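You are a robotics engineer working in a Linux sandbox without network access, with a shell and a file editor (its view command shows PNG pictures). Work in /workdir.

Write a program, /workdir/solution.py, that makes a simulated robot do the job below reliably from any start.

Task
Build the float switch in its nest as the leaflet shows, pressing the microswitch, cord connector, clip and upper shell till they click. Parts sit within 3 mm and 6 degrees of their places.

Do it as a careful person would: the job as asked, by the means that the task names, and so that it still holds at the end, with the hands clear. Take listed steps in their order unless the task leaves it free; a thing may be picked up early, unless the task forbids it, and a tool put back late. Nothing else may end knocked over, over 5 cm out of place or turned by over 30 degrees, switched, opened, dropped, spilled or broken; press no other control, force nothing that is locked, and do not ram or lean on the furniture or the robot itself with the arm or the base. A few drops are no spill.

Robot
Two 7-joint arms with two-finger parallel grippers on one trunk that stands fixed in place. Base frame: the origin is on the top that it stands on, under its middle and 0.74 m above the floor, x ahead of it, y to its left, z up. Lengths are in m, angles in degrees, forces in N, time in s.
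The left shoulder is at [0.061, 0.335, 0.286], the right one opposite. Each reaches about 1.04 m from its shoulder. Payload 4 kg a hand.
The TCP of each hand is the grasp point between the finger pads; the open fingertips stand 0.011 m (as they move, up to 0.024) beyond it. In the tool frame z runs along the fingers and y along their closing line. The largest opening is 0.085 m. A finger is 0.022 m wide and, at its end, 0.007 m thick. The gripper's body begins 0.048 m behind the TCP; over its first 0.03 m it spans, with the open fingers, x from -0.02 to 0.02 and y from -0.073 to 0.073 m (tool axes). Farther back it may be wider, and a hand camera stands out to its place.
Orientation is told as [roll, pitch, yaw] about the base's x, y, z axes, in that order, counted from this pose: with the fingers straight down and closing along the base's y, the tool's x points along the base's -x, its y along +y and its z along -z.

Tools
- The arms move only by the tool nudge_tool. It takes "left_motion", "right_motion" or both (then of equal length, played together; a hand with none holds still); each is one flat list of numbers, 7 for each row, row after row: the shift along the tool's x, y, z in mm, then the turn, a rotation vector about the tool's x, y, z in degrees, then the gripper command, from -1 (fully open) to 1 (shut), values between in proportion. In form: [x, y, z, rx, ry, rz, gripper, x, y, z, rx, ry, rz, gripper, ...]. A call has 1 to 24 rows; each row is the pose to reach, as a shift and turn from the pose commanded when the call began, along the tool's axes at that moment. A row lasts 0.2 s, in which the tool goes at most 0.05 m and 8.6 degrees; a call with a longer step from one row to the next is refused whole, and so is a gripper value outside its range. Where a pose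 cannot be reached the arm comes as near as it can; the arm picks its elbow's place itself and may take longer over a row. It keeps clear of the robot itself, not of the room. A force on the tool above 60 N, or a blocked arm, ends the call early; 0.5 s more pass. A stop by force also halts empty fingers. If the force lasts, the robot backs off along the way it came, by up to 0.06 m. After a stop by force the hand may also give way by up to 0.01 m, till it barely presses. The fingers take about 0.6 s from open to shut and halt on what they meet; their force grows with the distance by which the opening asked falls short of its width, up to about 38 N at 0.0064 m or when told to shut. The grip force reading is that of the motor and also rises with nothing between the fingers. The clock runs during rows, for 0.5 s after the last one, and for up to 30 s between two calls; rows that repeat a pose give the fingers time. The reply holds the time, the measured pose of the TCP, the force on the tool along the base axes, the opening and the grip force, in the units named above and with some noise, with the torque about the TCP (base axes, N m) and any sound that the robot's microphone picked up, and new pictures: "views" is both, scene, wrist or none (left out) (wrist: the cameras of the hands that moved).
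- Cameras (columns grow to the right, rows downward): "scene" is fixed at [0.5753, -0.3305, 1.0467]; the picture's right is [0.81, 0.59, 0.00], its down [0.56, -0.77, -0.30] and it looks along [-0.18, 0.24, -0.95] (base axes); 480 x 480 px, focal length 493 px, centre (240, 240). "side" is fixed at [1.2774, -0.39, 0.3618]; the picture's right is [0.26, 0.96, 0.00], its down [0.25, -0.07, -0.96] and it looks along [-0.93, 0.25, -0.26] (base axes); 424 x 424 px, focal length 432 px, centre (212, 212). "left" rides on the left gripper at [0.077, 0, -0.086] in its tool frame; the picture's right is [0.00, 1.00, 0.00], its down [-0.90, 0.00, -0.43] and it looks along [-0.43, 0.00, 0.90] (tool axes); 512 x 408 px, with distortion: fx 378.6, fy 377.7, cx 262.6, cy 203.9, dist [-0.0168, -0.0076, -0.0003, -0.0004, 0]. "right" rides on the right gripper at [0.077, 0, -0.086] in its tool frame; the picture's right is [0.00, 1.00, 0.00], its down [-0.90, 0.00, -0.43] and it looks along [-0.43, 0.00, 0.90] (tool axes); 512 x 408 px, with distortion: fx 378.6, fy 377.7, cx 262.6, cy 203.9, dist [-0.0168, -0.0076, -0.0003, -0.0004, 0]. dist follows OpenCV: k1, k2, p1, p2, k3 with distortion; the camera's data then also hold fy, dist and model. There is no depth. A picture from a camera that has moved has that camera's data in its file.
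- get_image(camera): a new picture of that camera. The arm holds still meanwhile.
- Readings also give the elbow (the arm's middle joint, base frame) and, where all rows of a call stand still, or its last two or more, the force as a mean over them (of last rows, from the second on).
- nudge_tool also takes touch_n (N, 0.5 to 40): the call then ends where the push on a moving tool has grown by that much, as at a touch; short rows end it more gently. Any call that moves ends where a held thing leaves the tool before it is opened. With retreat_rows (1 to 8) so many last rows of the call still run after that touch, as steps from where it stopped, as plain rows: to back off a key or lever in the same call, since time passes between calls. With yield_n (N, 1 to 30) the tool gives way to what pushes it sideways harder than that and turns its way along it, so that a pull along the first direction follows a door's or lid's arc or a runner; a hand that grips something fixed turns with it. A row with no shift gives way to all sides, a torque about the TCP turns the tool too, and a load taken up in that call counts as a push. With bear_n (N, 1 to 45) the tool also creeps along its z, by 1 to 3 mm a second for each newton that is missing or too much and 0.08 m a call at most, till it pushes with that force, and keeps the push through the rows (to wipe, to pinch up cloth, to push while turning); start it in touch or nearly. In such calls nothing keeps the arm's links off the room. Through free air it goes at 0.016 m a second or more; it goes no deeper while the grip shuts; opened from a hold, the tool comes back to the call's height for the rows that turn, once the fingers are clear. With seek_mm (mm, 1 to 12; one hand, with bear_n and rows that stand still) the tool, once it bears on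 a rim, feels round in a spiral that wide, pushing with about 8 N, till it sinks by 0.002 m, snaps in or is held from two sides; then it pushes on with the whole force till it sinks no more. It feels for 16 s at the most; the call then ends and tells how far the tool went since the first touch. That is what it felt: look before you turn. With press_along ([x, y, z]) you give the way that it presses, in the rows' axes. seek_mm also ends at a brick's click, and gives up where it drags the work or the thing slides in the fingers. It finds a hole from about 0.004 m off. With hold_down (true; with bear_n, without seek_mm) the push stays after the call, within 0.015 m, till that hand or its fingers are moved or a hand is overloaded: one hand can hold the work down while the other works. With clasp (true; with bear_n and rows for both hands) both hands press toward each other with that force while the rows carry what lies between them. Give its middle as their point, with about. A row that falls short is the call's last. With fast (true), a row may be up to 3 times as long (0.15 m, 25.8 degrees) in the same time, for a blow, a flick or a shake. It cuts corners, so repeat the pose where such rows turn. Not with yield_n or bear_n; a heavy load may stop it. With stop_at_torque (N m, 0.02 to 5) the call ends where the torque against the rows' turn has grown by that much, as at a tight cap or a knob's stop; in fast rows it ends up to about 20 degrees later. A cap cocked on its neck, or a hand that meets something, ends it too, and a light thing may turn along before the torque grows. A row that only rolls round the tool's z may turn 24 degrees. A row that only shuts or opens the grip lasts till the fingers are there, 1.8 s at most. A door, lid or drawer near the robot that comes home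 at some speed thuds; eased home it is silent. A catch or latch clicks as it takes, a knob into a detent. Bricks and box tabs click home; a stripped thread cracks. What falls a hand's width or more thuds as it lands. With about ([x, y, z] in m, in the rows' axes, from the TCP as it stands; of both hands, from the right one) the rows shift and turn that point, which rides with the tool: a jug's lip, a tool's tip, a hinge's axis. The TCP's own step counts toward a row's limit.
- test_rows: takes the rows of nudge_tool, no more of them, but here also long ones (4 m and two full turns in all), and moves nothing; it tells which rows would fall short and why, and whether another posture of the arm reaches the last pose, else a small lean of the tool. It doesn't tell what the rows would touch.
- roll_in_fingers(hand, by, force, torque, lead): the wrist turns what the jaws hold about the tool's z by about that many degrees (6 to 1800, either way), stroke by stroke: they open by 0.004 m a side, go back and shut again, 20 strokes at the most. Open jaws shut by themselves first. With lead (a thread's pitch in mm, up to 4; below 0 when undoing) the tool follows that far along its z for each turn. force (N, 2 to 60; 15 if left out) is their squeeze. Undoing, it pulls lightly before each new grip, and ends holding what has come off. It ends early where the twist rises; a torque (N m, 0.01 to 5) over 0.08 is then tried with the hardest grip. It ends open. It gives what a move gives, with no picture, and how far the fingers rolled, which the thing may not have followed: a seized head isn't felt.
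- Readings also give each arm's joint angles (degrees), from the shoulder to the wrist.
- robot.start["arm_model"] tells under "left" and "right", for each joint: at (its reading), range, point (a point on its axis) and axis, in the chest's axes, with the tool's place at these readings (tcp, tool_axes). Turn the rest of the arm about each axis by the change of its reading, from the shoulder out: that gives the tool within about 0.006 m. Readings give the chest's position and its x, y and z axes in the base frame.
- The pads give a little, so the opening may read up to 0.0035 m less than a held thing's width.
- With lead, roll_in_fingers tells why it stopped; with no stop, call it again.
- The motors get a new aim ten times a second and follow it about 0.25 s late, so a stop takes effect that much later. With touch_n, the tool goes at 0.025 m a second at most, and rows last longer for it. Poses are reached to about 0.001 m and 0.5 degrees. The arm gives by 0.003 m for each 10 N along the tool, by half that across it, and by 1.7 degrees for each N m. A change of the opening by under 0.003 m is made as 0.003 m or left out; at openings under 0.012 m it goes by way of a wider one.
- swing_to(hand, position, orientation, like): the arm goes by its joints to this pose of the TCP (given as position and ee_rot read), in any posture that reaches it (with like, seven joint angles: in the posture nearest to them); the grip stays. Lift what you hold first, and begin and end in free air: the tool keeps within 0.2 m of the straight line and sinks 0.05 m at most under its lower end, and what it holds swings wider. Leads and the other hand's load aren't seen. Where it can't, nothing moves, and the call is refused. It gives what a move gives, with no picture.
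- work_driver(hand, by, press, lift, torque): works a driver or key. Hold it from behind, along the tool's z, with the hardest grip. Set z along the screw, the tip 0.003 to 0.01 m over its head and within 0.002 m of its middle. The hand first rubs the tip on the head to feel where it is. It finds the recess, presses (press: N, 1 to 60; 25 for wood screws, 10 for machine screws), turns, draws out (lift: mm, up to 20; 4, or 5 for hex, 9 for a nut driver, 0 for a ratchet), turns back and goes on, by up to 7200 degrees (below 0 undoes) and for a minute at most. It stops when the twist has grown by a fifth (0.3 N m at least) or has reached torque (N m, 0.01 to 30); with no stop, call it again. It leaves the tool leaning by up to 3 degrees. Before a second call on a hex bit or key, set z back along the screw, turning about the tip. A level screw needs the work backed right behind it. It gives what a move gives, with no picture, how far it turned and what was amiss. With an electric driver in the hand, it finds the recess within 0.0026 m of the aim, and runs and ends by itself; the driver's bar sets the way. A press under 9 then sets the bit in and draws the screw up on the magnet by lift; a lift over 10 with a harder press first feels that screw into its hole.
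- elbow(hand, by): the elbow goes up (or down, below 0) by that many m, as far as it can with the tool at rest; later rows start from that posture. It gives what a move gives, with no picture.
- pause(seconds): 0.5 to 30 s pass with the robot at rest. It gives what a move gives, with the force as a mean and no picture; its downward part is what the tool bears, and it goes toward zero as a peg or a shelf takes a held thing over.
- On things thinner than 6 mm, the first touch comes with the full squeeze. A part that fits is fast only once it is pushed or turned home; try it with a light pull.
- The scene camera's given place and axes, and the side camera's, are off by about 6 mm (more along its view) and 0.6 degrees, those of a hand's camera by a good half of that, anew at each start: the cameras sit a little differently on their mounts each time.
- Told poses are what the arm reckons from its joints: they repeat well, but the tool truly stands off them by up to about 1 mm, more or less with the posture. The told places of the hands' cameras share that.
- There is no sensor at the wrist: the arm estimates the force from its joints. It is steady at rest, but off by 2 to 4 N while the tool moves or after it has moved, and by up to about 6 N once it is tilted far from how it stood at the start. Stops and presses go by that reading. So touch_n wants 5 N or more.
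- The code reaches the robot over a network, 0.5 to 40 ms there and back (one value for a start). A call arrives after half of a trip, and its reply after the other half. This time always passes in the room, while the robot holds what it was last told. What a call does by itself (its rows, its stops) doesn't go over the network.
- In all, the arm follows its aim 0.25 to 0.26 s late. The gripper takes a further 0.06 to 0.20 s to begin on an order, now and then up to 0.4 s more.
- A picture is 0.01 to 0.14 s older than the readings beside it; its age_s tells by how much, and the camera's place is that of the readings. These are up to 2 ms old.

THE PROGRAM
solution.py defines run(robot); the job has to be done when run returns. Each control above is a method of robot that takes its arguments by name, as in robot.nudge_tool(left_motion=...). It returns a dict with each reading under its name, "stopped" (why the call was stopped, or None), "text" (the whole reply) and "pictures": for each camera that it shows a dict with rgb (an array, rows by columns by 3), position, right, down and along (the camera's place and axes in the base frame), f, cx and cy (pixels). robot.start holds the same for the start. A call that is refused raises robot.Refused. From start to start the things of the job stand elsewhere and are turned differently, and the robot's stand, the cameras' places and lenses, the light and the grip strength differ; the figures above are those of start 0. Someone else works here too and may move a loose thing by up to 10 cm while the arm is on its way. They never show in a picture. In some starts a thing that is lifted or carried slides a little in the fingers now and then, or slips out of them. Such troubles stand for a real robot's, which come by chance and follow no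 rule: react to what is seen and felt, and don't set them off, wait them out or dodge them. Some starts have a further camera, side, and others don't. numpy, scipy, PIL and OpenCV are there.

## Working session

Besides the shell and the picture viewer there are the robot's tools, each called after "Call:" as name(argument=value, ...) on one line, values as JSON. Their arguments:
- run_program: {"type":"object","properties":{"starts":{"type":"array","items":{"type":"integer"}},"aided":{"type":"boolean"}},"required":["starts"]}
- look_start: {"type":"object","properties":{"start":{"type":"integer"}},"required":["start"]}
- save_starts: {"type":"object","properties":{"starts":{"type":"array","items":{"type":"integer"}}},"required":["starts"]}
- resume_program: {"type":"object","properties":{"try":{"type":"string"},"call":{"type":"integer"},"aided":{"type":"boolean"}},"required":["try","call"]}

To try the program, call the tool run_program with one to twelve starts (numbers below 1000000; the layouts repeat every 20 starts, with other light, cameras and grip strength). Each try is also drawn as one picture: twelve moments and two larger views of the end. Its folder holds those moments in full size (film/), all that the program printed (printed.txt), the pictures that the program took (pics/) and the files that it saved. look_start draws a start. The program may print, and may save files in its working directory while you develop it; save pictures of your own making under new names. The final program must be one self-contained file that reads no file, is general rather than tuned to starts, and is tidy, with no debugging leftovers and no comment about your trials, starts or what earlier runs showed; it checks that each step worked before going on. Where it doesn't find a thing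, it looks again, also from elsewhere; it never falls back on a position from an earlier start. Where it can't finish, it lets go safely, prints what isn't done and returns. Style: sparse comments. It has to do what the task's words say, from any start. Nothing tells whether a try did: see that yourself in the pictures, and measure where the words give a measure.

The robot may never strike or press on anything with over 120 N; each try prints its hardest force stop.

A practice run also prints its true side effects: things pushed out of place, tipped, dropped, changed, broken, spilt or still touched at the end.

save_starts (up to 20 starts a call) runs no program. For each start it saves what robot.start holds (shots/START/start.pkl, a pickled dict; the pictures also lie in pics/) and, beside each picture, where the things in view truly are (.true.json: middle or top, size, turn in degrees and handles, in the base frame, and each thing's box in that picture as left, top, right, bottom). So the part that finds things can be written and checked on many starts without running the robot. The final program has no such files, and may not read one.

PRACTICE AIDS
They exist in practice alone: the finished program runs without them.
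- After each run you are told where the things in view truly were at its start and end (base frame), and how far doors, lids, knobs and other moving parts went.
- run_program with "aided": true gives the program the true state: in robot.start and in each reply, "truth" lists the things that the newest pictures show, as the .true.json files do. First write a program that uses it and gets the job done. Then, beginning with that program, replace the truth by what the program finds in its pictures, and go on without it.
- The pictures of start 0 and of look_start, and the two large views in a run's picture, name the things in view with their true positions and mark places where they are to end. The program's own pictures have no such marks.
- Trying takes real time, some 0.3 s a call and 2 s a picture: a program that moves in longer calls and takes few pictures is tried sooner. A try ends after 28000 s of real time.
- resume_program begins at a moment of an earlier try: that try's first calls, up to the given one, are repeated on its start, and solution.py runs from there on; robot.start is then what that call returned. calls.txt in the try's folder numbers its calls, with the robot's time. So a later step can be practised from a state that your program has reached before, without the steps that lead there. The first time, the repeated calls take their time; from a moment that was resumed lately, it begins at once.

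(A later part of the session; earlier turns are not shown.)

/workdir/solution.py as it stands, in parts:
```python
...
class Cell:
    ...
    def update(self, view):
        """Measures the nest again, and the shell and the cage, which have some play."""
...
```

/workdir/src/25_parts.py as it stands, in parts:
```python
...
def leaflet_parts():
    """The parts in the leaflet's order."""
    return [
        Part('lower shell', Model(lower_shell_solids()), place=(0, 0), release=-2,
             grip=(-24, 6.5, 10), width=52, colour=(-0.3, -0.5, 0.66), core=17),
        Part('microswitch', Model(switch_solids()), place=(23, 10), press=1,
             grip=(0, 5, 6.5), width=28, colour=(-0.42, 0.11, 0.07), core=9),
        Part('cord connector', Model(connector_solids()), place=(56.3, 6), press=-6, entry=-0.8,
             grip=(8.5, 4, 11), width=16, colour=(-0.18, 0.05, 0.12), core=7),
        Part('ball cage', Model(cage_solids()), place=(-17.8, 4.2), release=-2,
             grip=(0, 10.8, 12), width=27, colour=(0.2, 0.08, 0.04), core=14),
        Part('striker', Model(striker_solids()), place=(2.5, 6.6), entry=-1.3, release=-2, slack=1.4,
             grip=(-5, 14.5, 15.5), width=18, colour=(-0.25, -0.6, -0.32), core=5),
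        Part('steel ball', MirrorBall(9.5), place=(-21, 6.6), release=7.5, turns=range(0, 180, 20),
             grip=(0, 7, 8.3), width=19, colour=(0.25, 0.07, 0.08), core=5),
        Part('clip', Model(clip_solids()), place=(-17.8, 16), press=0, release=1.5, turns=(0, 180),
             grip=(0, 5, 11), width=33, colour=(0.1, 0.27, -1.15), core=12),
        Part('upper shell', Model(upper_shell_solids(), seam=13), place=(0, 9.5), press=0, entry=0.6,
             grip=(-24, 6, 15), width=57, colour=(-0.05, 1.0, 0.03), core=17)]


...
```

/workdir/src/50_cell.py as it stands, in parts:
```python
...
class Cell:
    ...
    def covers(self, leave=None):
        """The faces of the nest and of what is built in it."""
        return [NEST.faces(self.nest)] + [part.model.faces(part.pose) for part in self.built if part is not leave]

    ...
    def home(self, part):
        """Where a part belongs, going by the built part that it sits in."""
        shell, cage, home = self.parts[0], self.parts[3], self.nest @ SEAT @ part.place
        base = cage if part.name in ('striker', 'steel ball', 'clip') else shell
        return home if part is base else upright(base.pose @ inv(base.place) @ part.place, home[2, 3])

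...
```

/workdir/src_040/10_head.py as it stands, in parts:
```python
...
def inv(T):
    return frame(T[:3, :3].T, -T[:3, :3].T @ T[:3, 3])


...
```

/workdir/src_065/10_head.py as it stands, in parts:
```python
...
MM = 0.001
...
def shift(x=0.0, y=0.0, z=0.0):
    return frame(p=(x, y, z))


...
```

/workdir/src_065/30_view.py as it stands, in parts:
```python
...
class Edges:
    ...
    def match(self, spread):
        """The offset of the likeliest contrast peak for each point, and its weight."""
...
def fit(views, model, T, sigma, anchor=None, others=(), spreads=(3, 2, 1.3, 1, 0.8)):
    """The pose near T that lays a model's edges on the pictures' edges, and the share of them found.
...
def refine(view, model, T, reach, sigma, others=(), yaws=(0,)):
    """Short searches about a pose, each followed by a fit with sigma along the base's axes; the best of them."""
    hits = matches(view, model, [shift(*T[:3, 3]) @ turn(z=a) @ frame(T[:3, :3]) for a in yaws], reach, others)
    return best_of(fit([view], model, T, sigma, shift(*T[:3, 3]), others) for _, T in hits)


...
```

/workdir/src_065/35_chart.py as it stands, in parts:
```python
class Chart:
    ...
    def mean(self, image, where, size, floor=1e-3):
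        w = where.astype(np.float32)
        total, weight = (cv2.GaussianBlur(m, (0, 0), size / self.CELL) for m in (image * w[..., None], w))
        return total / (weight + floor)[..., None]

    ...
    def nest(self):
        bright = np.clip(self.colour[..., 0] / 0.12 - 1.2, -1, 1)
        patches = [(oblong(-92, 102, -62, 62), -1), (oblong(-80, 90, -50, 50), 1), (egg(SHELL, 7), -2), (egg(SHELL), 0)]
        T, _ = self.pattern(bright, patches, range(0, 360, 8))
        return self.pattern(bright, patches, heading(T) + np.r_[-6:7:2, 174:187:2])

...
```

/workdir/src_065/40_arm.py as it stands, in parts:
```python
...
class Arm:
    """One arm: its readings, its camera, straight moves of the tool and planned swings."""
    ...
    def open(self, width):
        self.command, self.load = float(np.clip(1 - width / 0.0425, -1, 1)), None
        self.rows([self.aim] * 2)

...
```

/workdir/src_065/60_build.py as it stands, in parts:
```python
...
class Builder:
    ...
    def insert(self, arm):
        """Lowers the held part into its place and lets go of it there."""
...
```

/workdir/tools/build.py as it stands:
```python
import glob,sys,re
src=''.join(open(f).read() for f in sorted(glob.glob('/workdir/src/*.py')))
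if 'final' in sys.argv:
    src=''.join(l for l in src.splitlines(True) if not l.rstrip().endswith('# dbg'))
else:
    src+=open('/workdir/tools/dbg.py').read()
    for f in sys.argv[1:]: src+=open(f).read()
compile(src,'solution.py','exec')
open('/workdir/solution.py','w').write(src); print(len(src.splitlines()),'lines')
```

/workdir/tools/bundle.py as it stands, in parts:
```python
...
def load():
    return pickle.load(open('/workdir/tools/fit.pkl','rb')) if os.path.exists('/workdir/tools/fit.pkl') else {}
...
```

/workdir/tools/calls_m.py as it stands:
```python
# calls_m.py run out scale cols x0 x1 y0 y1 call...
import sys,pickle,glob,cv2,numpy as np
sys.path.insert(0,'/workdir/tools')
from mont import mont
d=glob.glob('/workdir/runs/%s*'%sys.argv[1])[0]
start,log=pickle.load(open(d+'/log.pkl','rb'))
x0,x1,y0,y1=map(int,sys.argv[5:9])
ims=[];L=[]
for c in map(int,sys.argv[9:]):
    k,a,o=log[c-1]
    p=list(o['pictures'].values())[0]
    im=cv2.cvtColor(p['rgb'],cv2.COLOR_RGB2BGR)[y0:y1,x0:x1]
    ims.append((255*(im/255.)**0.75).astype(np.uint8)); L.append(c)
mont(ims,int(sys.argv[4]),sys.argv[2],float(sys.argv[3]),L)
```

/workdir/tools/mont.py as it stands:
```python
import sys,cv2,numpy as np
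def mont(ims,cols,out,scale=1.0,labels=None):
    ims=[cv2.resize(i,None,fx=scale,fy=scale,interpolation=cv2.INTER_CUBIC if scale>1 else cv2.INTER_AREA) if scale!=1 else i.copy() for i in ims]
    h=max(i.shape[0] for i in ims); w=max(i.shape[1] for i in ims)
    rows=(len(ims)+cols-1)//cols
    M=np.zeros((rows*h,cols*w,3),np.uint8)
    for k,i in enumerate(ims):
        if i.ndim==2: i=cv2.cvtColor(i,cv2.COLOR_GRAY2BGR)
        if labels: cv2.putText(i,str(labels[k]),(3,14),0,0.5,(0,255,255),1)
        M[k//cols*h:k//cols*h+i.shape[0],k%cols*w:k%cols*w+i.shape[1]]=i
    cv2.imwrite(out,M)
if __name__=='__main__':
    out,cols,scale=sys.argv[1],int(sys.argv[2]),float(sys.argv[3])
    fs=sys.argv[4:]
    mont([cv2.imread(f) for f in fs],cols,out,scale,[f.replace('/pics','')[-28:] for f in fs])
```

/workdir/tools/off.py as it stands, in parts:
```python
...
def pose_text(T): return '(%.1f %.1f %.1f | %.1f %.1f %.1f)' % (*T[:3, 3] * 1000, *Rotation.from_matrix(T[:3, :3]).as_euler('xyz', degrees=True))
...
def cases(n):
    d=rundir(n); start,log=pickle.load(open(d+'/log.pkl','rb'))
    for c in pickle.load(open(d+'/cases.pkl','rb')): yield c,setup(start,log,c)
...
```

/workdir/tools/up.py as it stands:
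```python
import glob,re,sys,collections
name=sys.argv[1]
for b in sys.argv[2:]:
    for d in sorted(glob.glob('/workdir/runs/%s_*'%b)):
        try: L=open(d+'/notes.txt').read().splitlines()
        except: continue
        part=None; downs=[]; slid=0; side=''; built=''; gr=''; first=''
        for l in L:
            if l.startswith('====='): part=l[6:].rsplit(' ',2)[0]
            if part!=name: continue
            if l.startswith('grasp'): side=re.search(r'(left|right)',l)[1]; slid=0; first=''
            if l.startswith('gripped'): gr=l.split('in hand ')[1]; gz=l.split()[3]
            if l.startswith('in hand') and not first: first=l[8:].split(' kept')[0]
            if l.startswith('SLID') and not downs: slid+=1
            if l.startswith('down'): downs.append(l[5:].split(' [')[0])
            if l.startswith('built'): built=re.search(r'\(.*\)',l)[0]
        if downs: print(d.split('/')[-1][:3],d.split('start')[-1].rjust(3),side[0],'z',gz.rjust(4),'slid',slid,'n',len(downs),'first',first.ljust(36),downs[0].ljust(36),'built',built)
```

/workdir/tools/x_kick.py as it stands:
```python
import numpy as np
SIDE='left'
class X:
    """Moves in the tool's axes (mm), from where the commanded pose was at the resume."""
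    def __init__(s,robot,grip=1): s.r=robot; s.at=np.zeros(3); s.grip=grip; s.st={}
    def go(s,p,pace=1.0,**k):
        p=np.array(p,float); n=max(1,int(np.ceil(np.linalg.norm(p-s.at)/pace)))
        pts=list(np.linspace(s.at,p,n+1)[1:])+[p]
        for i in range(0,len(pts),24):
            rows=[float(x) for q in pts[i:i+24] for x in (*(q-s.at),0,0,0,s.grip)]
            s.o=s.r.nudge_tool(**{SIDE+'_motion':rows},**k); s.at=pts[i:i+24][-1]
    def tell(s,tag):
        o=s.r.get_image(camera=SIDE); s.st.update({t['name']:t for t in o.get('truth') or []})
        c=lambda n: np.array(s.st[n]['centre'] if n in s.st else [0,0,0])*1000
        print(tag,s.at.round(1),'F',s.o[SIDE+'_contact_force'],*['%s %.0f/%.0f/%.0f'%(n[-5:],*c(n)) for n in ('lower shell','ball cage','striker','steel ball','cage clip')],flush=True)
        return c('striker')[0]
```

```bash
cd /workdir; cat tools/x_kick.py > solution.py; cat >> solution.py <<'E'
def run(robot):
    x=X(robot)
    def short(tag):
        o=x.o; x.st.update({t['name']:t for t in o.get('truth') or []})
        print(tag,x.o[SIDE+'_contact_force'],*['%s %d/%d'%(n[-5:],round(x.st[n]['centre'][0]*1000),round(x.st[n]['centre'][1]*1000)) for n in ('lower shell','ball cage','striker','steel ball') if n in x.st],flush=True)
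    for dx,dy in ((-0.6,0),(0.6,0),(-0.6,-0.5),(0.6,0.5),(-0.9,0.5),(0.9,-0.5),(-1.2,0),(1.2,0),(-0.6,0),(0,1),(0,-1),(-1,0),(1,0),(-1,0),(1,0),(-1,0)):
        x.go((dx,dy,5)); x.go((dx,dy,11.8)); short('%4.1f %4.1f'%(dx,dy)); x.go((dx,dy,5))
E
cp solution.py tools/x_prov.py; python3 tools/up.py "upper shell" 046 056 064 070 | cut -c1-150
```

```text
046 126 r z -0.7 slid 1 n 2 first (0.2 0.1 0.0 | -0.0 -0.4 0.2)        (0.5 0.6 5.5 | -0.0 -4.5 0.4)        built (0.7 -0.0 2.1 | 0.1 -0.9 0.1)
046 127 l z  0.8 slid 0 n 1 first (0.3 0.0 -0.1 | -0.0 -0.6 0.1)       (0.6 0.1 2.0 | 0.0 -0.0 -0.2)        built (0.5 0.1 1.8 | -0.3 -0.7 0.1)
046 128 l z  0.4 slid 0 n 1 first (0.2 0.1 0.0 | -0.0 -0.5 0.1)        (0.3 -0.4 1.7 | 0.0 -0.1 0.2)        built (0.5 -0.4 1.8 | -0.1 -0.7 0.4)
046 129 r z -1.0 slid 1 n 1 first (0.4 0.1 0.1 | 0.0 -1.2 0.1)         (0.4 -0.1 1.6 | -0.1 -0.3 -0.1)      built (0.1 -0.1 1.9 | -0.2 -0.7 -0.0)
046 131 l z  1.0 slid 1 n 1 first (2.2 0.1 -1.8 | 0.0 3.6 0.5)         (0.3 -0.5 1.8 | 0.0 -0.3 0.0)        built (0.1 -0.5 1.8 | 0.2 -0.6 0.0)
046 132 r z  0.2 slid 1 n 1 first (0.3 -0.1 -0.0 | 0.0 -1.0 -0.4)      (0.3 0.2 1.8 | 0.1 -0.2 -0.0)        built (0.5 0.2 1.3 | -0.0 -1.1 -0.1)
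046 133 r z -0.3 slid 0 n 1 first (0.2 -0.0 0.2 | 0.0 -0.8 -0.0)       (0.3 0.4 1.5 | -0.2 -0.1 0.1)        built (0.2 0.1 1.9 | 0.6 -0.5 -0.3)
046 134 r z  0.3 slid 1 n 2 first (0.4 -0.2 -0.6 | 0.0 -0.2 -0.3)      (0.3 0.1 16.7 | 0.0 0.2 0.1)         built (0.2 -0.0 1.9 | -0.4 -0.5 0.0)
046 135 l z  0.6 slid 0 n 1 first (0.2 0.1 0.3 | -0.1 -0.8 0.2)        (0.0 -0.3 1.9 | -0.1 -0.1 -0.2)      built (0.4 -0.2 1.7 | 0.2 -0.6 -0.4)
046 137 r z  0.5 slid 0 n 2 first (0.5 0.0 -0.2 | 0.0 -0.6 0.0)        (0.6 0.1 5.1 | 0.1 -0.2 -0.2)        built (1.0 -0.0 1.5 | -0.0 -1.0 0.1)
046 138 r z -0.4 slid 0 n 1 first (0.1 0.1 -0.2 | -0.0 -0.1 0.3)       (-0.3 0.3 1.6 | 0.0 0.1 0.3)         built (-0.4 0.4 1.9 | -0.2 -0.5 0.5)
056 139 r z -0.6 slid 1 n 2 first (0.1 0.2 -0.4 | -0.0 0.2 0.4)        (0.5 0.1 5.3 | 0.1 -3.5 0.6)         built (-0.2 0.2 2.6 | 0.8 -0.7 0.1)
056 140 r z  0.3 slid 0 n 1 first (0.3 0.0 -0.1 | -0.0 -0.4 0.1)       (0.5 0.3 2.3 | -0.1 -0.2 0.1)        built (0.6 0.1 1.6 | 0.1 -1.1 0.2)
056 141 r z  0.0 slid 1 n 1 first (0.3 0.0 -0.3 | -0.0 -0.7 0.1)       (0.8 0.4 1.7 | 0.1 -0.1 -0.1)        built (0.5 -0.2 1.6 | 0.2 -0.9 -0.2)
056 142 r z  0.2 slid 0 n 1 first (0.1 -0.1 -0.3 | -0.0 -0.1 -0.2)     (0.7 0.1 2.1 | -0.1 -0.2 0.0)        built (0.1 -0.0 2.3 | -0.5 -0.6 0.0)
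056 143 l z  0.3 slid 1 n 2 first (0.3 -0.3 -1.0 | 0.1 0.4 -0.7)       (0.9 -0.6 6.2 | 0.1 -3.6 -0.4)       built (0.4 0.0 1.7 | 0.2 -0.7 -0.2)
056 144 r z  0.3 slid 0 n 1 first (0.5 0.1 0.1 | -0.0 -1.3 0.2)        (0.3 0.3 2.0 | 0.0 -0.2 -0.0)        built (0.7 0.4 1.3 | -0.5 -1.2 -0.0)
056 145 l z  1.0 slid 0 n 1 first (0.3 0.1 0.1 | 0.0 -0.8 0.3)         (0.2 -0.1 2.4 | -0.0 0.0 -0.1)       built (0.3 0.1 1.8 | 0.7 -0.5 0.3)
056 146 r z -0.9 slid 0 n 1 first (0.2 -0.0 -0.3 | 0.0 -0.3 0.0)       (0.5 -0.2 1.9 | 0.0 -0.1 -0.2)       built (0.4 0.1 1.9 | -0.4 -1.1 0.1)
056 147 l z  0.4 slid 0 n 1 first (0.3 0.0 -0.1 | -0.0 -0.5 0.1)       (0.2 -0.1 2.2 | 0.1 0.0 0.1)         built (-0.0 -0.1 1.9 | 0.0 -0.6 0.2)
056 148 l z  0.8 slid 0 n 1 first (0.2 0.1 -0.2 | 0.1 -0.3 0.1)        (0.5 -0.6 2.1 | -0.0 -0.2 -0.1)      built (0.4 -0.1 2.0 | 0.3 -0.6 0.2)
056 149 r z -0.6 slid 0 n 1 first (0.3 0.0 -0.1 | 0.0 -0.7 0.1)        (0.7 0.4 1.9 | 0.1 0.0 0.1)          built (0.5 0.4 1.9 | 0.0 -0.6 0.5)
056 150 r z -0.5 slid 0 n 1 first (0.2 0.0 0.1 | -0.0 -0.4 0.1)        (0.2 0.5 2.1 | -0.1 0.1 -0.2)        built (0.2 -0.0 1.9 | -0.1 -0.6 -0.4)
064 157 r z  0.3 slid 0 n 1 first (0.3 0.0 -0.2 | 0.0 -0.5 -0.1)       (0.6 0.2 2.5 | -0.1 0.1 -0.2)        built (0.5 0.1 1.1 | -0.3 0.8 -0.5)
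064 161 r z  0.4 slid 3 n 8 first (0.4 0.1 -0.5 | -0.0 -0.7 0.1)       (0.6 -0.4 4.9 | -0.1 -3.0 0.3)       built (-0.6 0.2 1.1 | -0.7 -1.8 -0.1)
064 162 r z  0.6 slid 0 n 1 first (0.3 -0.1 -0.6 | 0.0 -0.2 -0.2)      (0.6 0.5 2.2 | -0.1 -0.2 -0.0)       built (0.6 0.2 1.8 | -0.4 -0.8 -0.0)
064 163 l z  1.0 slid 0 n 1 first (0.2 -0.2 -0.9 | 0.1 0.5 -0.4)       (0.7 0.0 2.2 | -0.0 -0.2 0.2)        built (0.4 -0.2 2.0 | -0.2 -0.6 -0.5)
064 164 r z  0.5 slid 2 n 6 first (0.7 0.0 -0.3 | 0.0 -1.2 0.2)        (-0.3 0.2 10.6 | -0.0 9.3 -0.1)      built (0.6 -0.1 1.2 | 0.9 -0.6 0.2)
064 165 l z  0.6 slid 0 n 1 first (0.3 -0.2 -0.7 | 0.0 -0.1 -0.3)      (1.0 -0.2 2.5 | -0.2 -0.4 0.1)       built (0.1 0.4 0.0 | 0.2 -0.9 0.7)
064 166 r z  0.5 slid 0 n 1 first (0.2 0.1 0.0 | -0.0 -0.4 0.1)        (0.5 0.3 2.3 | -0.1 -0.1 -0.2)       built (0.1 0.4 2.1 | -0.6 -1.0 0.4)
064 167 l z  0.1 slid 0 n 2 first (0.4 0.1 -0.2 | 0.0 -0.7 0.2)        (0.9 -0.3 18.2 | -0.1 0.1 0.0)       built (0.6 0.5 1.5 | 0.4 -0.8 0.5)
064 168 r z  0.1 slid 0 n 1 first (0.3 0.0 -0.1 | -0.0 -0.7 0.1)       (0.1 0.0 2.1 | 0.0 0.1 -0.1)         built (0.3 0.2 1.3 | -0.1 -1.2 0.1)
064 169 r z  0.0 slid 3 n 2 first (0.4 -0.2 -0.6 | 0.0 -0.3 -0.4)      (0.2 0.2 5.1 | 0.1 -4.4 0.3)         built (0.4 0.1 1.1 | 0.1 -1.4 0.1)
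064 170 l z  0.1 slid 2 n 2 first (2.1 -0.5 -1.7 | 0.0 4.0 -1.1)       (1.0 -0.4 16.7 | -0.2 0.0 -0.0)      built (0.5 -0.0 1.2 | -0.2 -0.9 0.2)
064 171 l z  1.0 slid 2 n 1 first (0.4 -0.1 -0.7 | -0.0 -0.3 -0.1)     (0.3 -0.1 1.6 | -0.1 -0.2 -0.1)      built (0.3 0.0 1.4 | -0.1 -0.9 0.2)
070 172 l z  0.7 slid 2 n 4 first (0.3 0.2 -0.9 | -0.1 -0.0 0.3)       (0.7 0.3 17.2 | 0.1 0.0 0.0)         built (-0.3 0.2 1.1 | -0.6 -1.1 -0.1)
070 173 r z  1.0 slid 0 n 1 first (0.1 0.1 -0.4 | 0.0 -0.1 0.2)        (0.5 0.2 2.6 | -0.1 -0.1 -0.1)       built (0.4 0.0 1.9 | -0.1 -0.6 -0.1)
070 174 r z  0.4 slid 1 n 1 first (0.4 0.1 0.1 | 0.0 -1.2 0.3)         (0.2 0.3 1.7 | -0.0 -0.3 0.2)        built (0.3 -0.1 1.6 | -0.4 -0.8 0.2)
070 175 l z  0.4 slid 0 n 1 first (0.4 0.0 -0.1 | 0.1 -1.0 0.1)        (0.1 -0.1 2.0 | -0.1 0.1 0.0)        built (0.1 0.3 1.7 | -0.4 -0.7 0.4)
070 176 r z  0.3 slid 0 n 1 first (0.1 0.1 -0.3 | -0.0 -0.0 0.3)       (0.5 0.4 1.4 | 0.0 -0.2 -0.0)        built (0.2 0.5 1.9 | 0.1 -0.6 0.0)
070 177 r z  0.5 slid 0 n 1 first (0.2 0.1 -0.0 | -0.0 -0.2 0.1)       (0.1 0.3 2.5 | -0.0 -0.3 0.1)        built (0.1 0.2 2.1 | -0.1 -0.4 0.3)
070 178 r z -0.4 slid 1 n 1 first (0.6 -0.2 -0.9 | 0.0 -0.7 -0.2)      (0.3 0.1 0.6 | -0.0 -0.3 -0.0)       built (0.6 0.5 0.8 | -0.1 -1.3 0.0)
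070 179 r z  0.2 slid 1 n 1 first (0.1 0.2 -0.4 | -0.0 0.3 0.3)        (0.6 0.4 2.1 | 0.1 -0.5 -0.2)        built (0.5 0.6 1.8 | -0.2 -0.6 0.3)
070 180 r z  0.8 slid 0 n 1 first (0.3 0.1 -0.2 | -0.0 -0.4 0.1)       (0.2 0.3 2.7 | -0.1 -0.3 -0.0)       built (0.5 0.3 1.8 | 0.3 -0.7 0.0)
070 181 r z  0.4 slid 2 n 1 first (0.4 0.0 -0.2 | -0.0 -0.8 0.0)       (-0.1 0.5 1.6 | 0.1 -0.2 0.1)        built (0.3 0.5 1.2 | -0.2 -1.3 0.3)
070 182 l z  0.4 slid 2 n 2 first (0.4 0.1 0.1 | 0.0 -1.1 0.2)         (1.2 -0.2 6.6 | -0.1 -3.0 -0.0)      built (0.7 -0.4 1.4 | -0.2 -0.9 0.2)
070 183 l z  0.5 slid 2 n 1 first (0.6 -0.1 -1.7 | 0.0 0.1 -0.3)       (0.5 -0.8 1.2 | -0.0 -0.6 0.0)       built (0.4 -0.5 1.1 | -0.0 -1.2 0.1)
```

Call:
resume_program(try="077_start183", call=199, aided=true)

```text
start 183: the program ran to its end; ended at 402 s after 48 calls; force stops 0; side effects: fs clip is still touched; picture: runs/078_start183/film.png
truly, at the start (base frame, m): lower shell middle [0.366, -0.175, 0.009], turned -130.0 degrees; ball cage middle [0.321, -0.013, 0.008], turned -74.0 degrees; striker middle [0.319, 0.103, 0.01], turned -34.0 degrees; steel ball middle [0.739, 0.13, 0.01], turned -36.0 degrees; microswitch middle [0.38, -0.06, 0.005], turned 35.0 degrees; cord connector middle [0.524, -0.183, 0.008], turned 55.0 degrees; cage clip middle [0.537, 0.112, 0.008], turned 80.0 degrees; upper shell middle [0.639, 0.064, 0.014], turned 91.0 degrees; leaflet middle [0.592, 0.299, 0.133], turned -4.0 degrees
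truly, at the end (base frame, m): lower shell middle [0.502, -0.05, 0.017], turned 0.0 degrees; ball cage middle [0.484, -0.05, 0.02], turned 0.0 degrees; striker middle [0.505, -0.05, 0.025], turned 2.0 degrees; steel ball middle [0.482, -0.05, 0.025], turned -46.0 degrees; microswitch middle [0.524, -0.05, 0.023], turned 0.0 degrees; cord connector middle [0.56, -0.05, 0.022], turned 1.0 degrees; cage clip middle [0.484, -0.05, 0.041], turned 0.0 degrees; upper shell middle [0.639, 0.064, 0.014], turned 91.0 degrees; leaflet middle [0.592, 0.299, 0.133], turned -4.0 degrees
-0.6  0.0 [-2.1, -1.6, 0.6] shell 502/-50  cage 485/-50 riker 504/-50  ball 480/-50
 0.6  0.0 [-3.8, 0.4, 6.8] shell 502/-50  cage 485/-50 riker 505/-50  ball 481/-50
-0.6 -0.5 [-0.1, 0.3, 0.2] shell 502/-50  cage 485/-50 riker 504/-50  ball 481/-50
 0.6  0.5 [-2.0, -0.4, 1.0] shell 503/-50  cage 486/-51 riker 507/-51  ball 482/-51
-0.9  0.5 [-1.0, 1.1, 6.5] shell 503/-50  cage 486/-51 riker 507/-51  ball 482/-51
 0.9 -0.5 [-1.0, -0.4, 0.2] shell 503/-50  cage 486/-50 riker 507/-49  ball 483/-49
-1.2  0.0 [-0.8, 0.2, 7.5] shell 503/-50  cage 486/-50 riker 508/-50  ball 483/-49
 1.2  0.0 [0.5, -1.1, 0.6] shell 503/-50  cage 486/-50 riker 507/-50  ball 483/-50
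-0.6  0.0 [-1.8, -0.3, 2.1] shell 502/-50  cage 485/-51 riker 507/-50  ball 482/-51
 0.0  1.0 [-0.5, 0.9, 0.0] shell 502/-50  cage 485/-51 riker 506/-51  ball 482/-51
 0.0 -1.0 [-0.9, 0.3, 4.8] shell 502/-50  cage 485/-51 riker 507/-51  ball 482/-51
-1.0  0.0 [-1.6, 0.2, -0.1] shell 502/-50  cage 484/-50 riker 505/-50  ball 481/-50
 1.0  0.0 [-1.7, -0.6, 5.6] shell 502/-50  cage 484/-50 riker 505/-50  ball 481/-50
-1.0  0.0 [0.5, -0.7, 0.6] shell 502/-50  cage 484/-50 riker 505/-50  ball 481/-50
 1.0  0.0 [-1.9, 0.3, 0.5] shell 503/-50  cage 486/-50 riker 507/-50  ball 483/-51
-1.0  0.0 [-0.9, -0.3, -0.2] shell 502/-50  cage 484/-50 riker 505/-50  ball 482/-50
```

```bash
cd /workdir; cat > tools/x1.py <<'E'
REPLAY=('070_start183',151)
_feel=Arm.feel; _once=[1]
def feel(arm,*poses):
    if arm.load and arm.load.part.name=='striker' and _once:
        _once.pop(); poses=[shift(*(-0.002*arm.cell.nest[:3,0]))@T for T in poses]
    return _feel(arm,*poses)
Arm.feel=feel
E
python3 tools/build.py tools/x1.py
```

```text
2002 lines
```

Call:
resume_program(try="070_start183", call=151, aided=true)

```text
start 183: the program ran to its end; ended at 417 s after 113 calls; force stops 0; side effects: none; picture: runs/079_start183/film.png
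truly, at the start (base frame, m): lower shell middle [0.366, -0.175, 0.009], turned -130.0 degrees; ball cage middle [0.321, -0.013, 0.008], turned -74.0 degrees; striker middle [0.319, 0.103, 0.01], turned -34.0 degrees; steel ball middle [0.739, 0.13, 0.01], turned -36.0 degrees; microswitch middle [0.38, -0.06, 0.005], turned 35.0 degrees; cord connector middle [0.524, -0.183, 0.008], turned 55.0 degrees; cage clip middle [0.537, 0.112, 0.008], turned 80.0 degrees; upper shell middle [0.639, 0.064, 0.014], turned 91.0 degrees; leaflet middle [0.592, 0.299, 0.133], turned -4.0 degrees
truly, at the end (base frame, m): lower shell middle [0.502, -0.05, 0.017], turned 0.0 degrees; ball cage middle [0.484, -0.05, 0.02], turned 0.0 degrees; striker middle [0.503, -0.05, 0.025], turned -1.0 degrees; steel ball middle [0.481, -0.05, 0.024], turned -36.0 degrees; microswitch middle [0.524, -0.05, 0.023], turned 0.0 degrees; cord connector middle [0.56, -0.05, 0.022], turned 1.0 degrees; cage clip middle [0.484, -0.05, 0.032], turned 0.0 degrees; upper shell middle [0.502, -0.05, 0.032], turned 0.0 degrees
Trouble: the striker does not sit in its place
The float switch is built.
END sim time 416.7 calls 264 real 182
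```

```bash
cd /workdir; sed -n '/>>>>> LIVE/,/===== clip/p' runs/079_start183/notes.txt | grep -v "nest moved" | cut -c1-190
```

```text
>>>>> LIVE
in hand (-0.7 -0.0 -1.0 | 0.0 0.5 0.0) kept 0.722 free 0.748 px 0.452 0.018
in hand (-0.9 -0.1 -1.3 | -0.0 0.3 0.1) kept 0.682 free 0.725 px 0.503 0.018
hover error (-0.4 0.4 35.4 | 0.1 -0.0 -0.0)
in hand (-0.3 -0.0 -0.5 | 0.0 -0.0 0.0) kept 0.684 free 0.688 px 0.127 0.018
hover error (-0.8 -0.5 18.1 | 0.1 -0.1 0.1)
in hand (0.5 -0.0 0.3 | -0.0 -1.0 -0.0) kept 0.591 free 0.602 px 0.659 0.018
down (-2.0 0.5 0.1 | 0.1 -0.1 0.0) [-1.   0.   4.9] proud 0.13
built striker (-0.4 0.2 0.4 | 0.1 -0.2 0.2) 0.361 TRUE c(0.5 -0.3 16.8) yaw -0 tilt 0 z [0.015, 0.035]
built striker (0.9 -0.0 0.0 | -0.0 0.2 -0.6) 0.298 TRUE c(0.5 -0.6 17.0) yaw -0 tilt 0 z [0.015, 0.035]
TROUBLE Trouble('the striker does not sit in its place') 267.5 163
===== striker 267.5 163
built striker (-1.2 -0.0 -0.1 | -0.1 -0.7 -0.6) 0.623 TRUE c(0.4 -0.7 16.8) yaw -0 tilt 0 z [0.015, 0.035]
built striker (-1.2 0.0 1.2 | -0.3 -0.4 -0.3) 0.666 TRUE c(0.6 -0.0 17.1) yaw -0 tilt 0 z [0.015, 0.035]
astray took 0.58 views 165 167
===== steel ball 275.2 168
recognise steel ball 0.443 (740.0 130.4 0.0 | -0.0 -0.0 -3.2) colour 0.866
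grasp (0, 0) True left width 0.019 lie None
track (740.1 130.5 0.0 | -0.0 0.0 0.9) 0.441
track (739.9 130.3 -0.0 | -0.0 -0.0 3.1) 0.409
gripped (740.1 130.2 -0.0 | -0.0 0.0 0.0) 0.333 width 0.019 in hand (-0.3 0.1 0.1 | -0.2 0.0 0.2)
in hand (-0.2 0.1 0.6 | -0.0 -0.0 0.0) kept 0.288 free 0.379 px 1.455 0.019
in hand (-0.2 0.1 -0.3 | 0.0 0.0 -0.0) kept 0.346 free 0.382 px 0.258 0.019
hover error (-0.1 -0.6 48.8 | -0.0 -0.1 0.2)
in hand (-0.7 -0.0 0.5 | -0.0 0.0 0.0) kept 0.319 free 0.399 px 2.218 0.019
hover error (0.2 -0.4 22.1 | 0.0 -0.1 0.6)
in hand (0.2 0.0 0.2 | -0.0 -0.0 0.0) kept 0.465 free 0.473 px 0.115 0.019
down (-0.3 -0.0 7.9 | -0.0 -0.1 0.1) [-1.1  0.8  0.3] proud 7.923
built steel ball (-0.2 -0.1 0.1 | -0.5 -0.2 0.2) 0.61 TRUE c(-21.7 -1.3 16.7) yaw -36 tilt 0 z [0.015, 0.034]
===== clip 301.4 189
```

```bash
cd /workdir; python3 - <<'E'
import glob,re,numpy as np,collections
D=collections.defaultdict(list)
for f in glob.glob('runs/0[4-7][0-9]_*/notes.txt'):
    if f[5:8] not in('046','056','064','070'): continue
    for l in open(f):
        m=re.match(r'built (.*?) \((\S+) (\S+) (\S+) \| (\S+) (\S+) (\S+)\) (\S+)',l)
        if m and float(m[8])>0.42: D[m[1]].append([float(x) for x in m.groups()[1:]])
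np.set_printoptions(precision=2,suppress=True,linewidth=150)
for k,v in D.items(): v=np.array(v); print(k,len(v),'\n  mean',v.mean(0),'\n  sd',v.std(0),'\n  min',v.min(0),'\n  max',v.max(0))
E
```

```text
lower shell 48 
  mean [-0.47 -0.05  0.65 -0.18  0.49  0.01  0.75] 
  sd [0.36 0.2  0.22 0.22 0.24 0.16 0.06] 
  min [-1.4  -0.5   0.3  -0.6  -0.3  -0.3   0.61] 
  max [0.6  0.3  1.3  0.4  1.   0.4  0.83]
microswitch 48 
  mean [ 0.08 -0.07  1.2   0.08  0.11 -0.01  0.69] 
  sd [0.33 0.2  0.5  0.19 0.84 0.25 0.09] 
  min [-0.6  -0.5   0.2  -0.3  -2.   -0.6   0.46] 
  max [0.7  0.3  2.2  0.7  2.7  0.6  0.81]
cord connector 48 
  mean [ 0.25 -0.    1.2   0.04  0.06 -0.09  0.73] 
  sd [0.3  0.19 0.32 0.29 0.55 0.38 0.06] 
  min [-0.7  -0.3   0.4  -0.9  -1.1  -1.2   0.58] 
  max [0.8  0.7  1.8  0.7  1.2  1.3  0.84]
ball cage 48 
  mean [ 0.19  0.05  0.64  0.07  0.03 -0.07  0.71] 
  sd [0.38 0.26 0.25 0.2  0.33 0.17 0.07] 
  min [-0.6  -0.5   0.2  -0.4  -0.9  -0.4   0.56] 
  max [0.7  0.5  1.5  0.5  0.7  0.3  0.81]
striker 48 
  mean [ 0.15 -0.1   0.52 -0.11 -0.22 -0.22  0.72] 
  sd [0.22 0.27 0.23 0.44 0.5  0.45 0.06] 
  min [-0.4  -0.7  -0.1  -0.9  -1.4  -1.1   0.58] 
  max [0.5  0.3  0.9  1.5  0.5  1.2  0.86]
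steel ball 46 
  mean [-0.04  0.    0.21 -0.64 -0.05  0.03  0.66] 
  sd [0.27 0.24 0.24 0.33 0.31 0.2  0.05] 
  min [-0.8  -0.5  -0.4  -1.3  -0.6  -0.3   0.49] 
  max [ 0.5   0.4   0.6  -0.    0.7   0.4   0.76]
clip 47 
  mean [ 0.38 -0.01  1.49 -0.03 -0.43 -0.03  0.72] 
  sd [0.44 0.22 0.19 0.15 0.31 0.18 0.09] 
  min [-1.1  -0.6   1.1  -0.3  -0.9  -0.4   0.52] 
  max [0.9  0.6  2.   0.4  0.3  0.4  0.85]
upper shell 47 
  mean [ 0.33  0.09  1.62 -0.05 -0.79  0.09  0.86] 
  sd [0.3  0.26 0.44 0.35 0.37 0.26 0.09] 
  min [-0.6  -0.5   0.   -0.7  -1.8  -0.5   0.54] 
  max [1.   0.6  2.6  0.9  0.8  0.7  0.96]
```

```bash
cd /workdir; cat > tools/t_back.py <<'E'
import sys; sys.path.insert(0,'/workdir/tools')
from off import *
import off
for c,(b,cell,part,first,second) in cases('079'):
    for v in (first,second):
        cell.update(v); H=cell.home(part)
        for dx in (1,0,-1,-2,-3):
            for sz in (1.5,0.3):
                T,s=fit([v],part.model,H@shift(dx*MM,0,0.5*MM),(1.5,1.5,sz,2,2,2),others=cell.covers(part))
                print(dx,sz,pose_text(inv(H)@T),round(s,2))
        T,s=refine(v,part.model,H,0.003,(1.5,1.5,1.5,2,2,2),cell.covers(part)); print('refine',pose_text(inv(H)@T),s)
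E
python3 tools/t_back.py; python3 tools/calls_m.py 079_start183 view/a.png 2 2 130 400 30 300 161 163 166 168
```

```text
      nest moved (0.1 -0.8 -0.5 | 0.0 0.0 0.0) 0.63 / lower shell (-0.2 -0.3 0.0 | -0.0 -0.0 -0.2) 0.67 / ball cage (0.1 0.0 -0.0 | -0.0 0.0 0.3) 0.58
1 1.5 (1.3 0.1 0.4 | -0.1 0.0 -0.3) 0.37
1 0.3 (1.3 0.2 0.5 | -0.1 0.0 -0.3) 0.38
0 1.5 (-1.2 0.1 0.4 | -0.2 -0.7 -0.6) 0.6
0 0.3 (-1.3 0.1 0.5 | -0.3 -0.7 -0.6) 0.59
-1 1.5 (-1.3 0.1 0.4 | -0.3 -0.9 -0.4) 0.67
-1 0.3 (-1.3 0.1 0.5 | -0.3 -0.9 -0.4) 0.67
-2 1.5 (-1.8 0.1 0.4 | -0.3 -0.1 -0.3) 0.65
-2 0.3 (-1.8 0.1 0.5 | -0.3 -0.1 -0.3) 0.65
-3 1.5 (-2.0 0.2 0.4 | -0.1 -0.1 -0.2) 0.61
-3 0.3 (-2.1 0.2 0.5 | -0.0 -0.0 -0.3) 0.61
refine (-1.4 0.2 0.2 | 0.2 -0.7 -0.5) 0.6847993242032877
      nest moved (-1.2 0.1 -0.3 | 0.0 -0.0 -0.0) 0.77 / lower shell (0.2 -0.5 -0.0 | 0.0 -0.0 -0.2) 0.46 / ball cage (0.3 0.2 -0.0 | 0.0 0.0 0.2) 0.58
1 1.5 (1.6 0.2 0.3 | -0.1 0.3 0.4) 0.32
1 0.3 (1.8 0.1 0.5 | -0.1 0.4 0.3) 0.32
0 1.5 (-1.1 0.2 1.5 | -0.3 -0.4 -0.2) 0.67
0 0.3 (-1.6 0.2 0.6 | -0.3 -0.4 -0.3) 0.67
-1 1.5 (-1.5 0.2 1.3 | -0.2 0.1 -0.4) 0.68
-1 0.3 (-1.8 0.2 0.5 | -0.3 0.1 -0.4) 0.67
-2 1.5 (-1.7 0.2 0.9 | -0.3 0.3 -0.4) 0.69
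-2 0.3 (-1.9 0.2 0.5 | -0.2 0.4 -0.4) 0.68
-3 1.5 (-2.0 0.2 0.5 | -0.3 0.7 -0.5) 0.68
-3 0.3 (-2.1 0.2 0.5 | -0.2 0.7 -0.5) 0.68
refine (-2.0 0.2 0.4 | -0.3 0.4 -0.3) 0.6812545703560855
```

View /workdir/view/a.png

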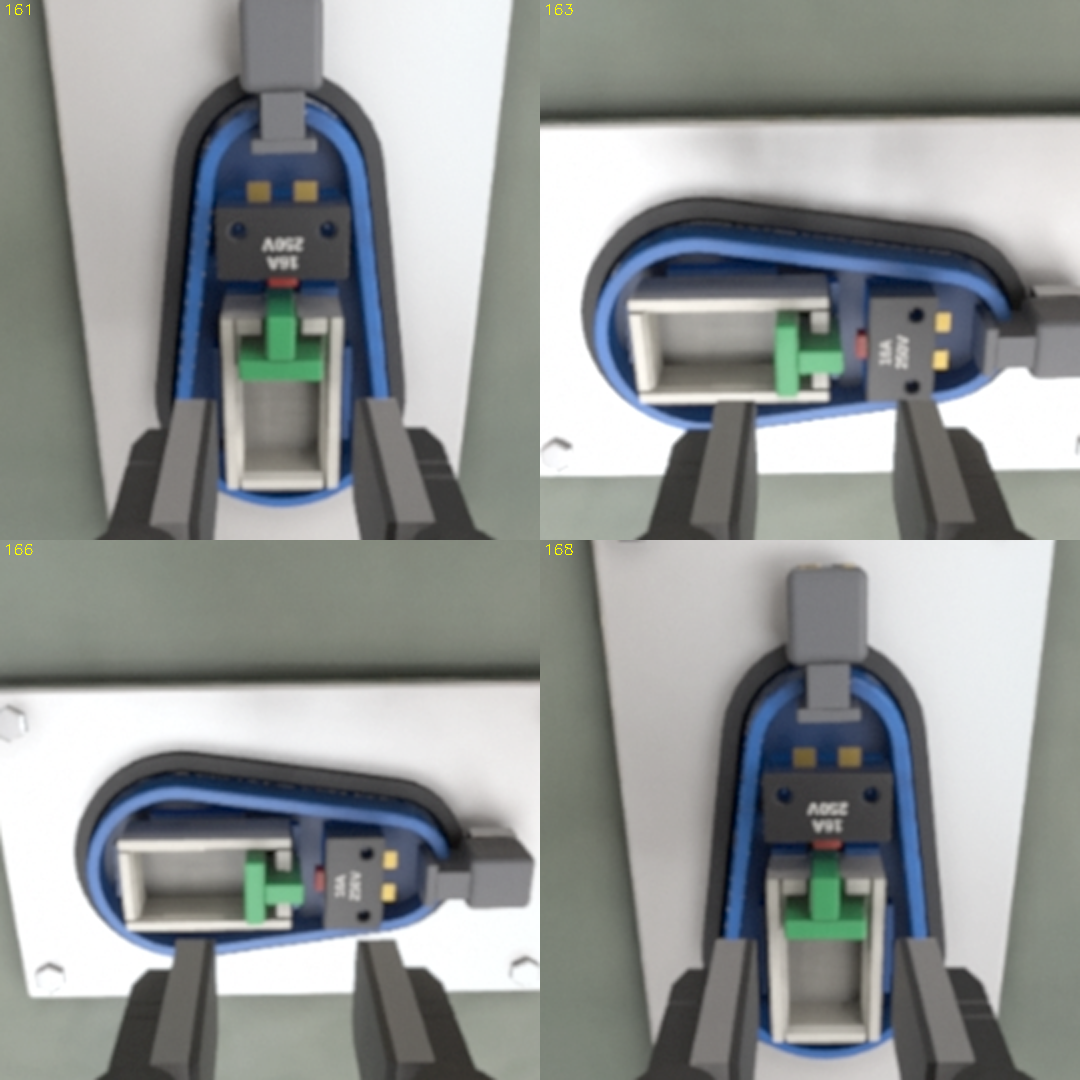

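```bash
cd /workdir; sed -i 's/slack=1.4,/slack=1.1,/' src/25_parts.py; python3 tools/build.py tools/x1.py
```

```text
2002 lines
```

Call:
resume_program(try="070_start183", call=151, aided=true)

```text
start 183: the program ran to its end; ended at 405 s after 106 calls; force stops 0; side effects: none; picture: runs/080_start183/film.png
truly, at the start (base frame, m): lower shell middle [0.366, -0.175, 0.009], turned -130.0 degrees; ball cage middle [0.321, -0.013, 0.008], turned -74.0 degrees; striker middle [0.319, 0.103, 0.01], turned -34.0 degrees; steel ball middle [0.739, 0.13, 0.01], turned -36.0 degrees; microswitch middle [0.38, -0.06, 0.005], turned 35.0 degrees; cord connector middle [0.524, -0.183, 0.008], turned 55.0 degrees; cage clip middle [0.537, 0.112, 0.008], turned 80.0 degrees; upper shell middle [0.639, 0.064, 0.014], turned 91.0 degrees; leaflet middle [0.592, 0.299, 0.133], turned -4.0 degrees
truly, at the end (base frame, m): lower shell middle [0.502, -0.05, 0.017], turned 0.0 degrees; ball cage middle [0.485, -0.051, 0.02], turned 0.0 degrees; striker middle [0.507, -0.051, 0.025], turned -1.0 degrees; steel ball middle [0.485, -0.051, 0.024], turned -29.0 degrees; microswitch middle [0.525, -0.05, 0.023], turned 0.0 degrees; cord connector middle [0.56, -0.05, 0.022], turned 1.0 degrees; cage clip middle [0.485, -0.051, 0.032], turned 0.0 degrees; upper shell middle [0.502, -0.05, 0.032], turned 0.0 degrees
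The float switch is built.
END sim time 405.5 calls 257 real 181
```

```bash
cd /workdir; sed -n '/>>>>> LIVE/,/===== steel/p' runs/080_start183/notes.txt | grep -v "nest moved" | cut -c1-190
```

```text
>>>>> LIVE
in hand (-0.7 -0.0 -1.0 | 0.0 0.5 0.0) kept 0.722 free 0.748 px 0.452 0.018
in hand (-0.8 -0.1 -1.2 | -0.0 0.4 0.1) kept 0.699 free 0.731 px 0.499 0.018
hover error (-0.5 0.1 35.3 | 0.1 0.1 0.2)
in hand (-0.2 -0.0 -0.2 | -0.0 0.1 0.0) kept 0.678 free 0.693 px 0.099 0.018
hover error (-1.0 0.1 18.5 | 0.1 0.0 0.3)
in hand (0.4 0.1 0.3 | 0.0 -0.8 0.0) kept 0.591 free 0.598 px 0.577 0.018
down (-1.5 -0.3 0.0 | 0.1 0.0 0.2) [-1.4  0.2  3.9] proud 0.025
built striker (-1.0 -0.4 0.7 | 0.1 -0.5 0.3) 0.668 TRUE c(0.3 -1.2 16.9) yaw -0 tilt 0 z [0.015, 0.035]
===== steel ball 261.9 161
```

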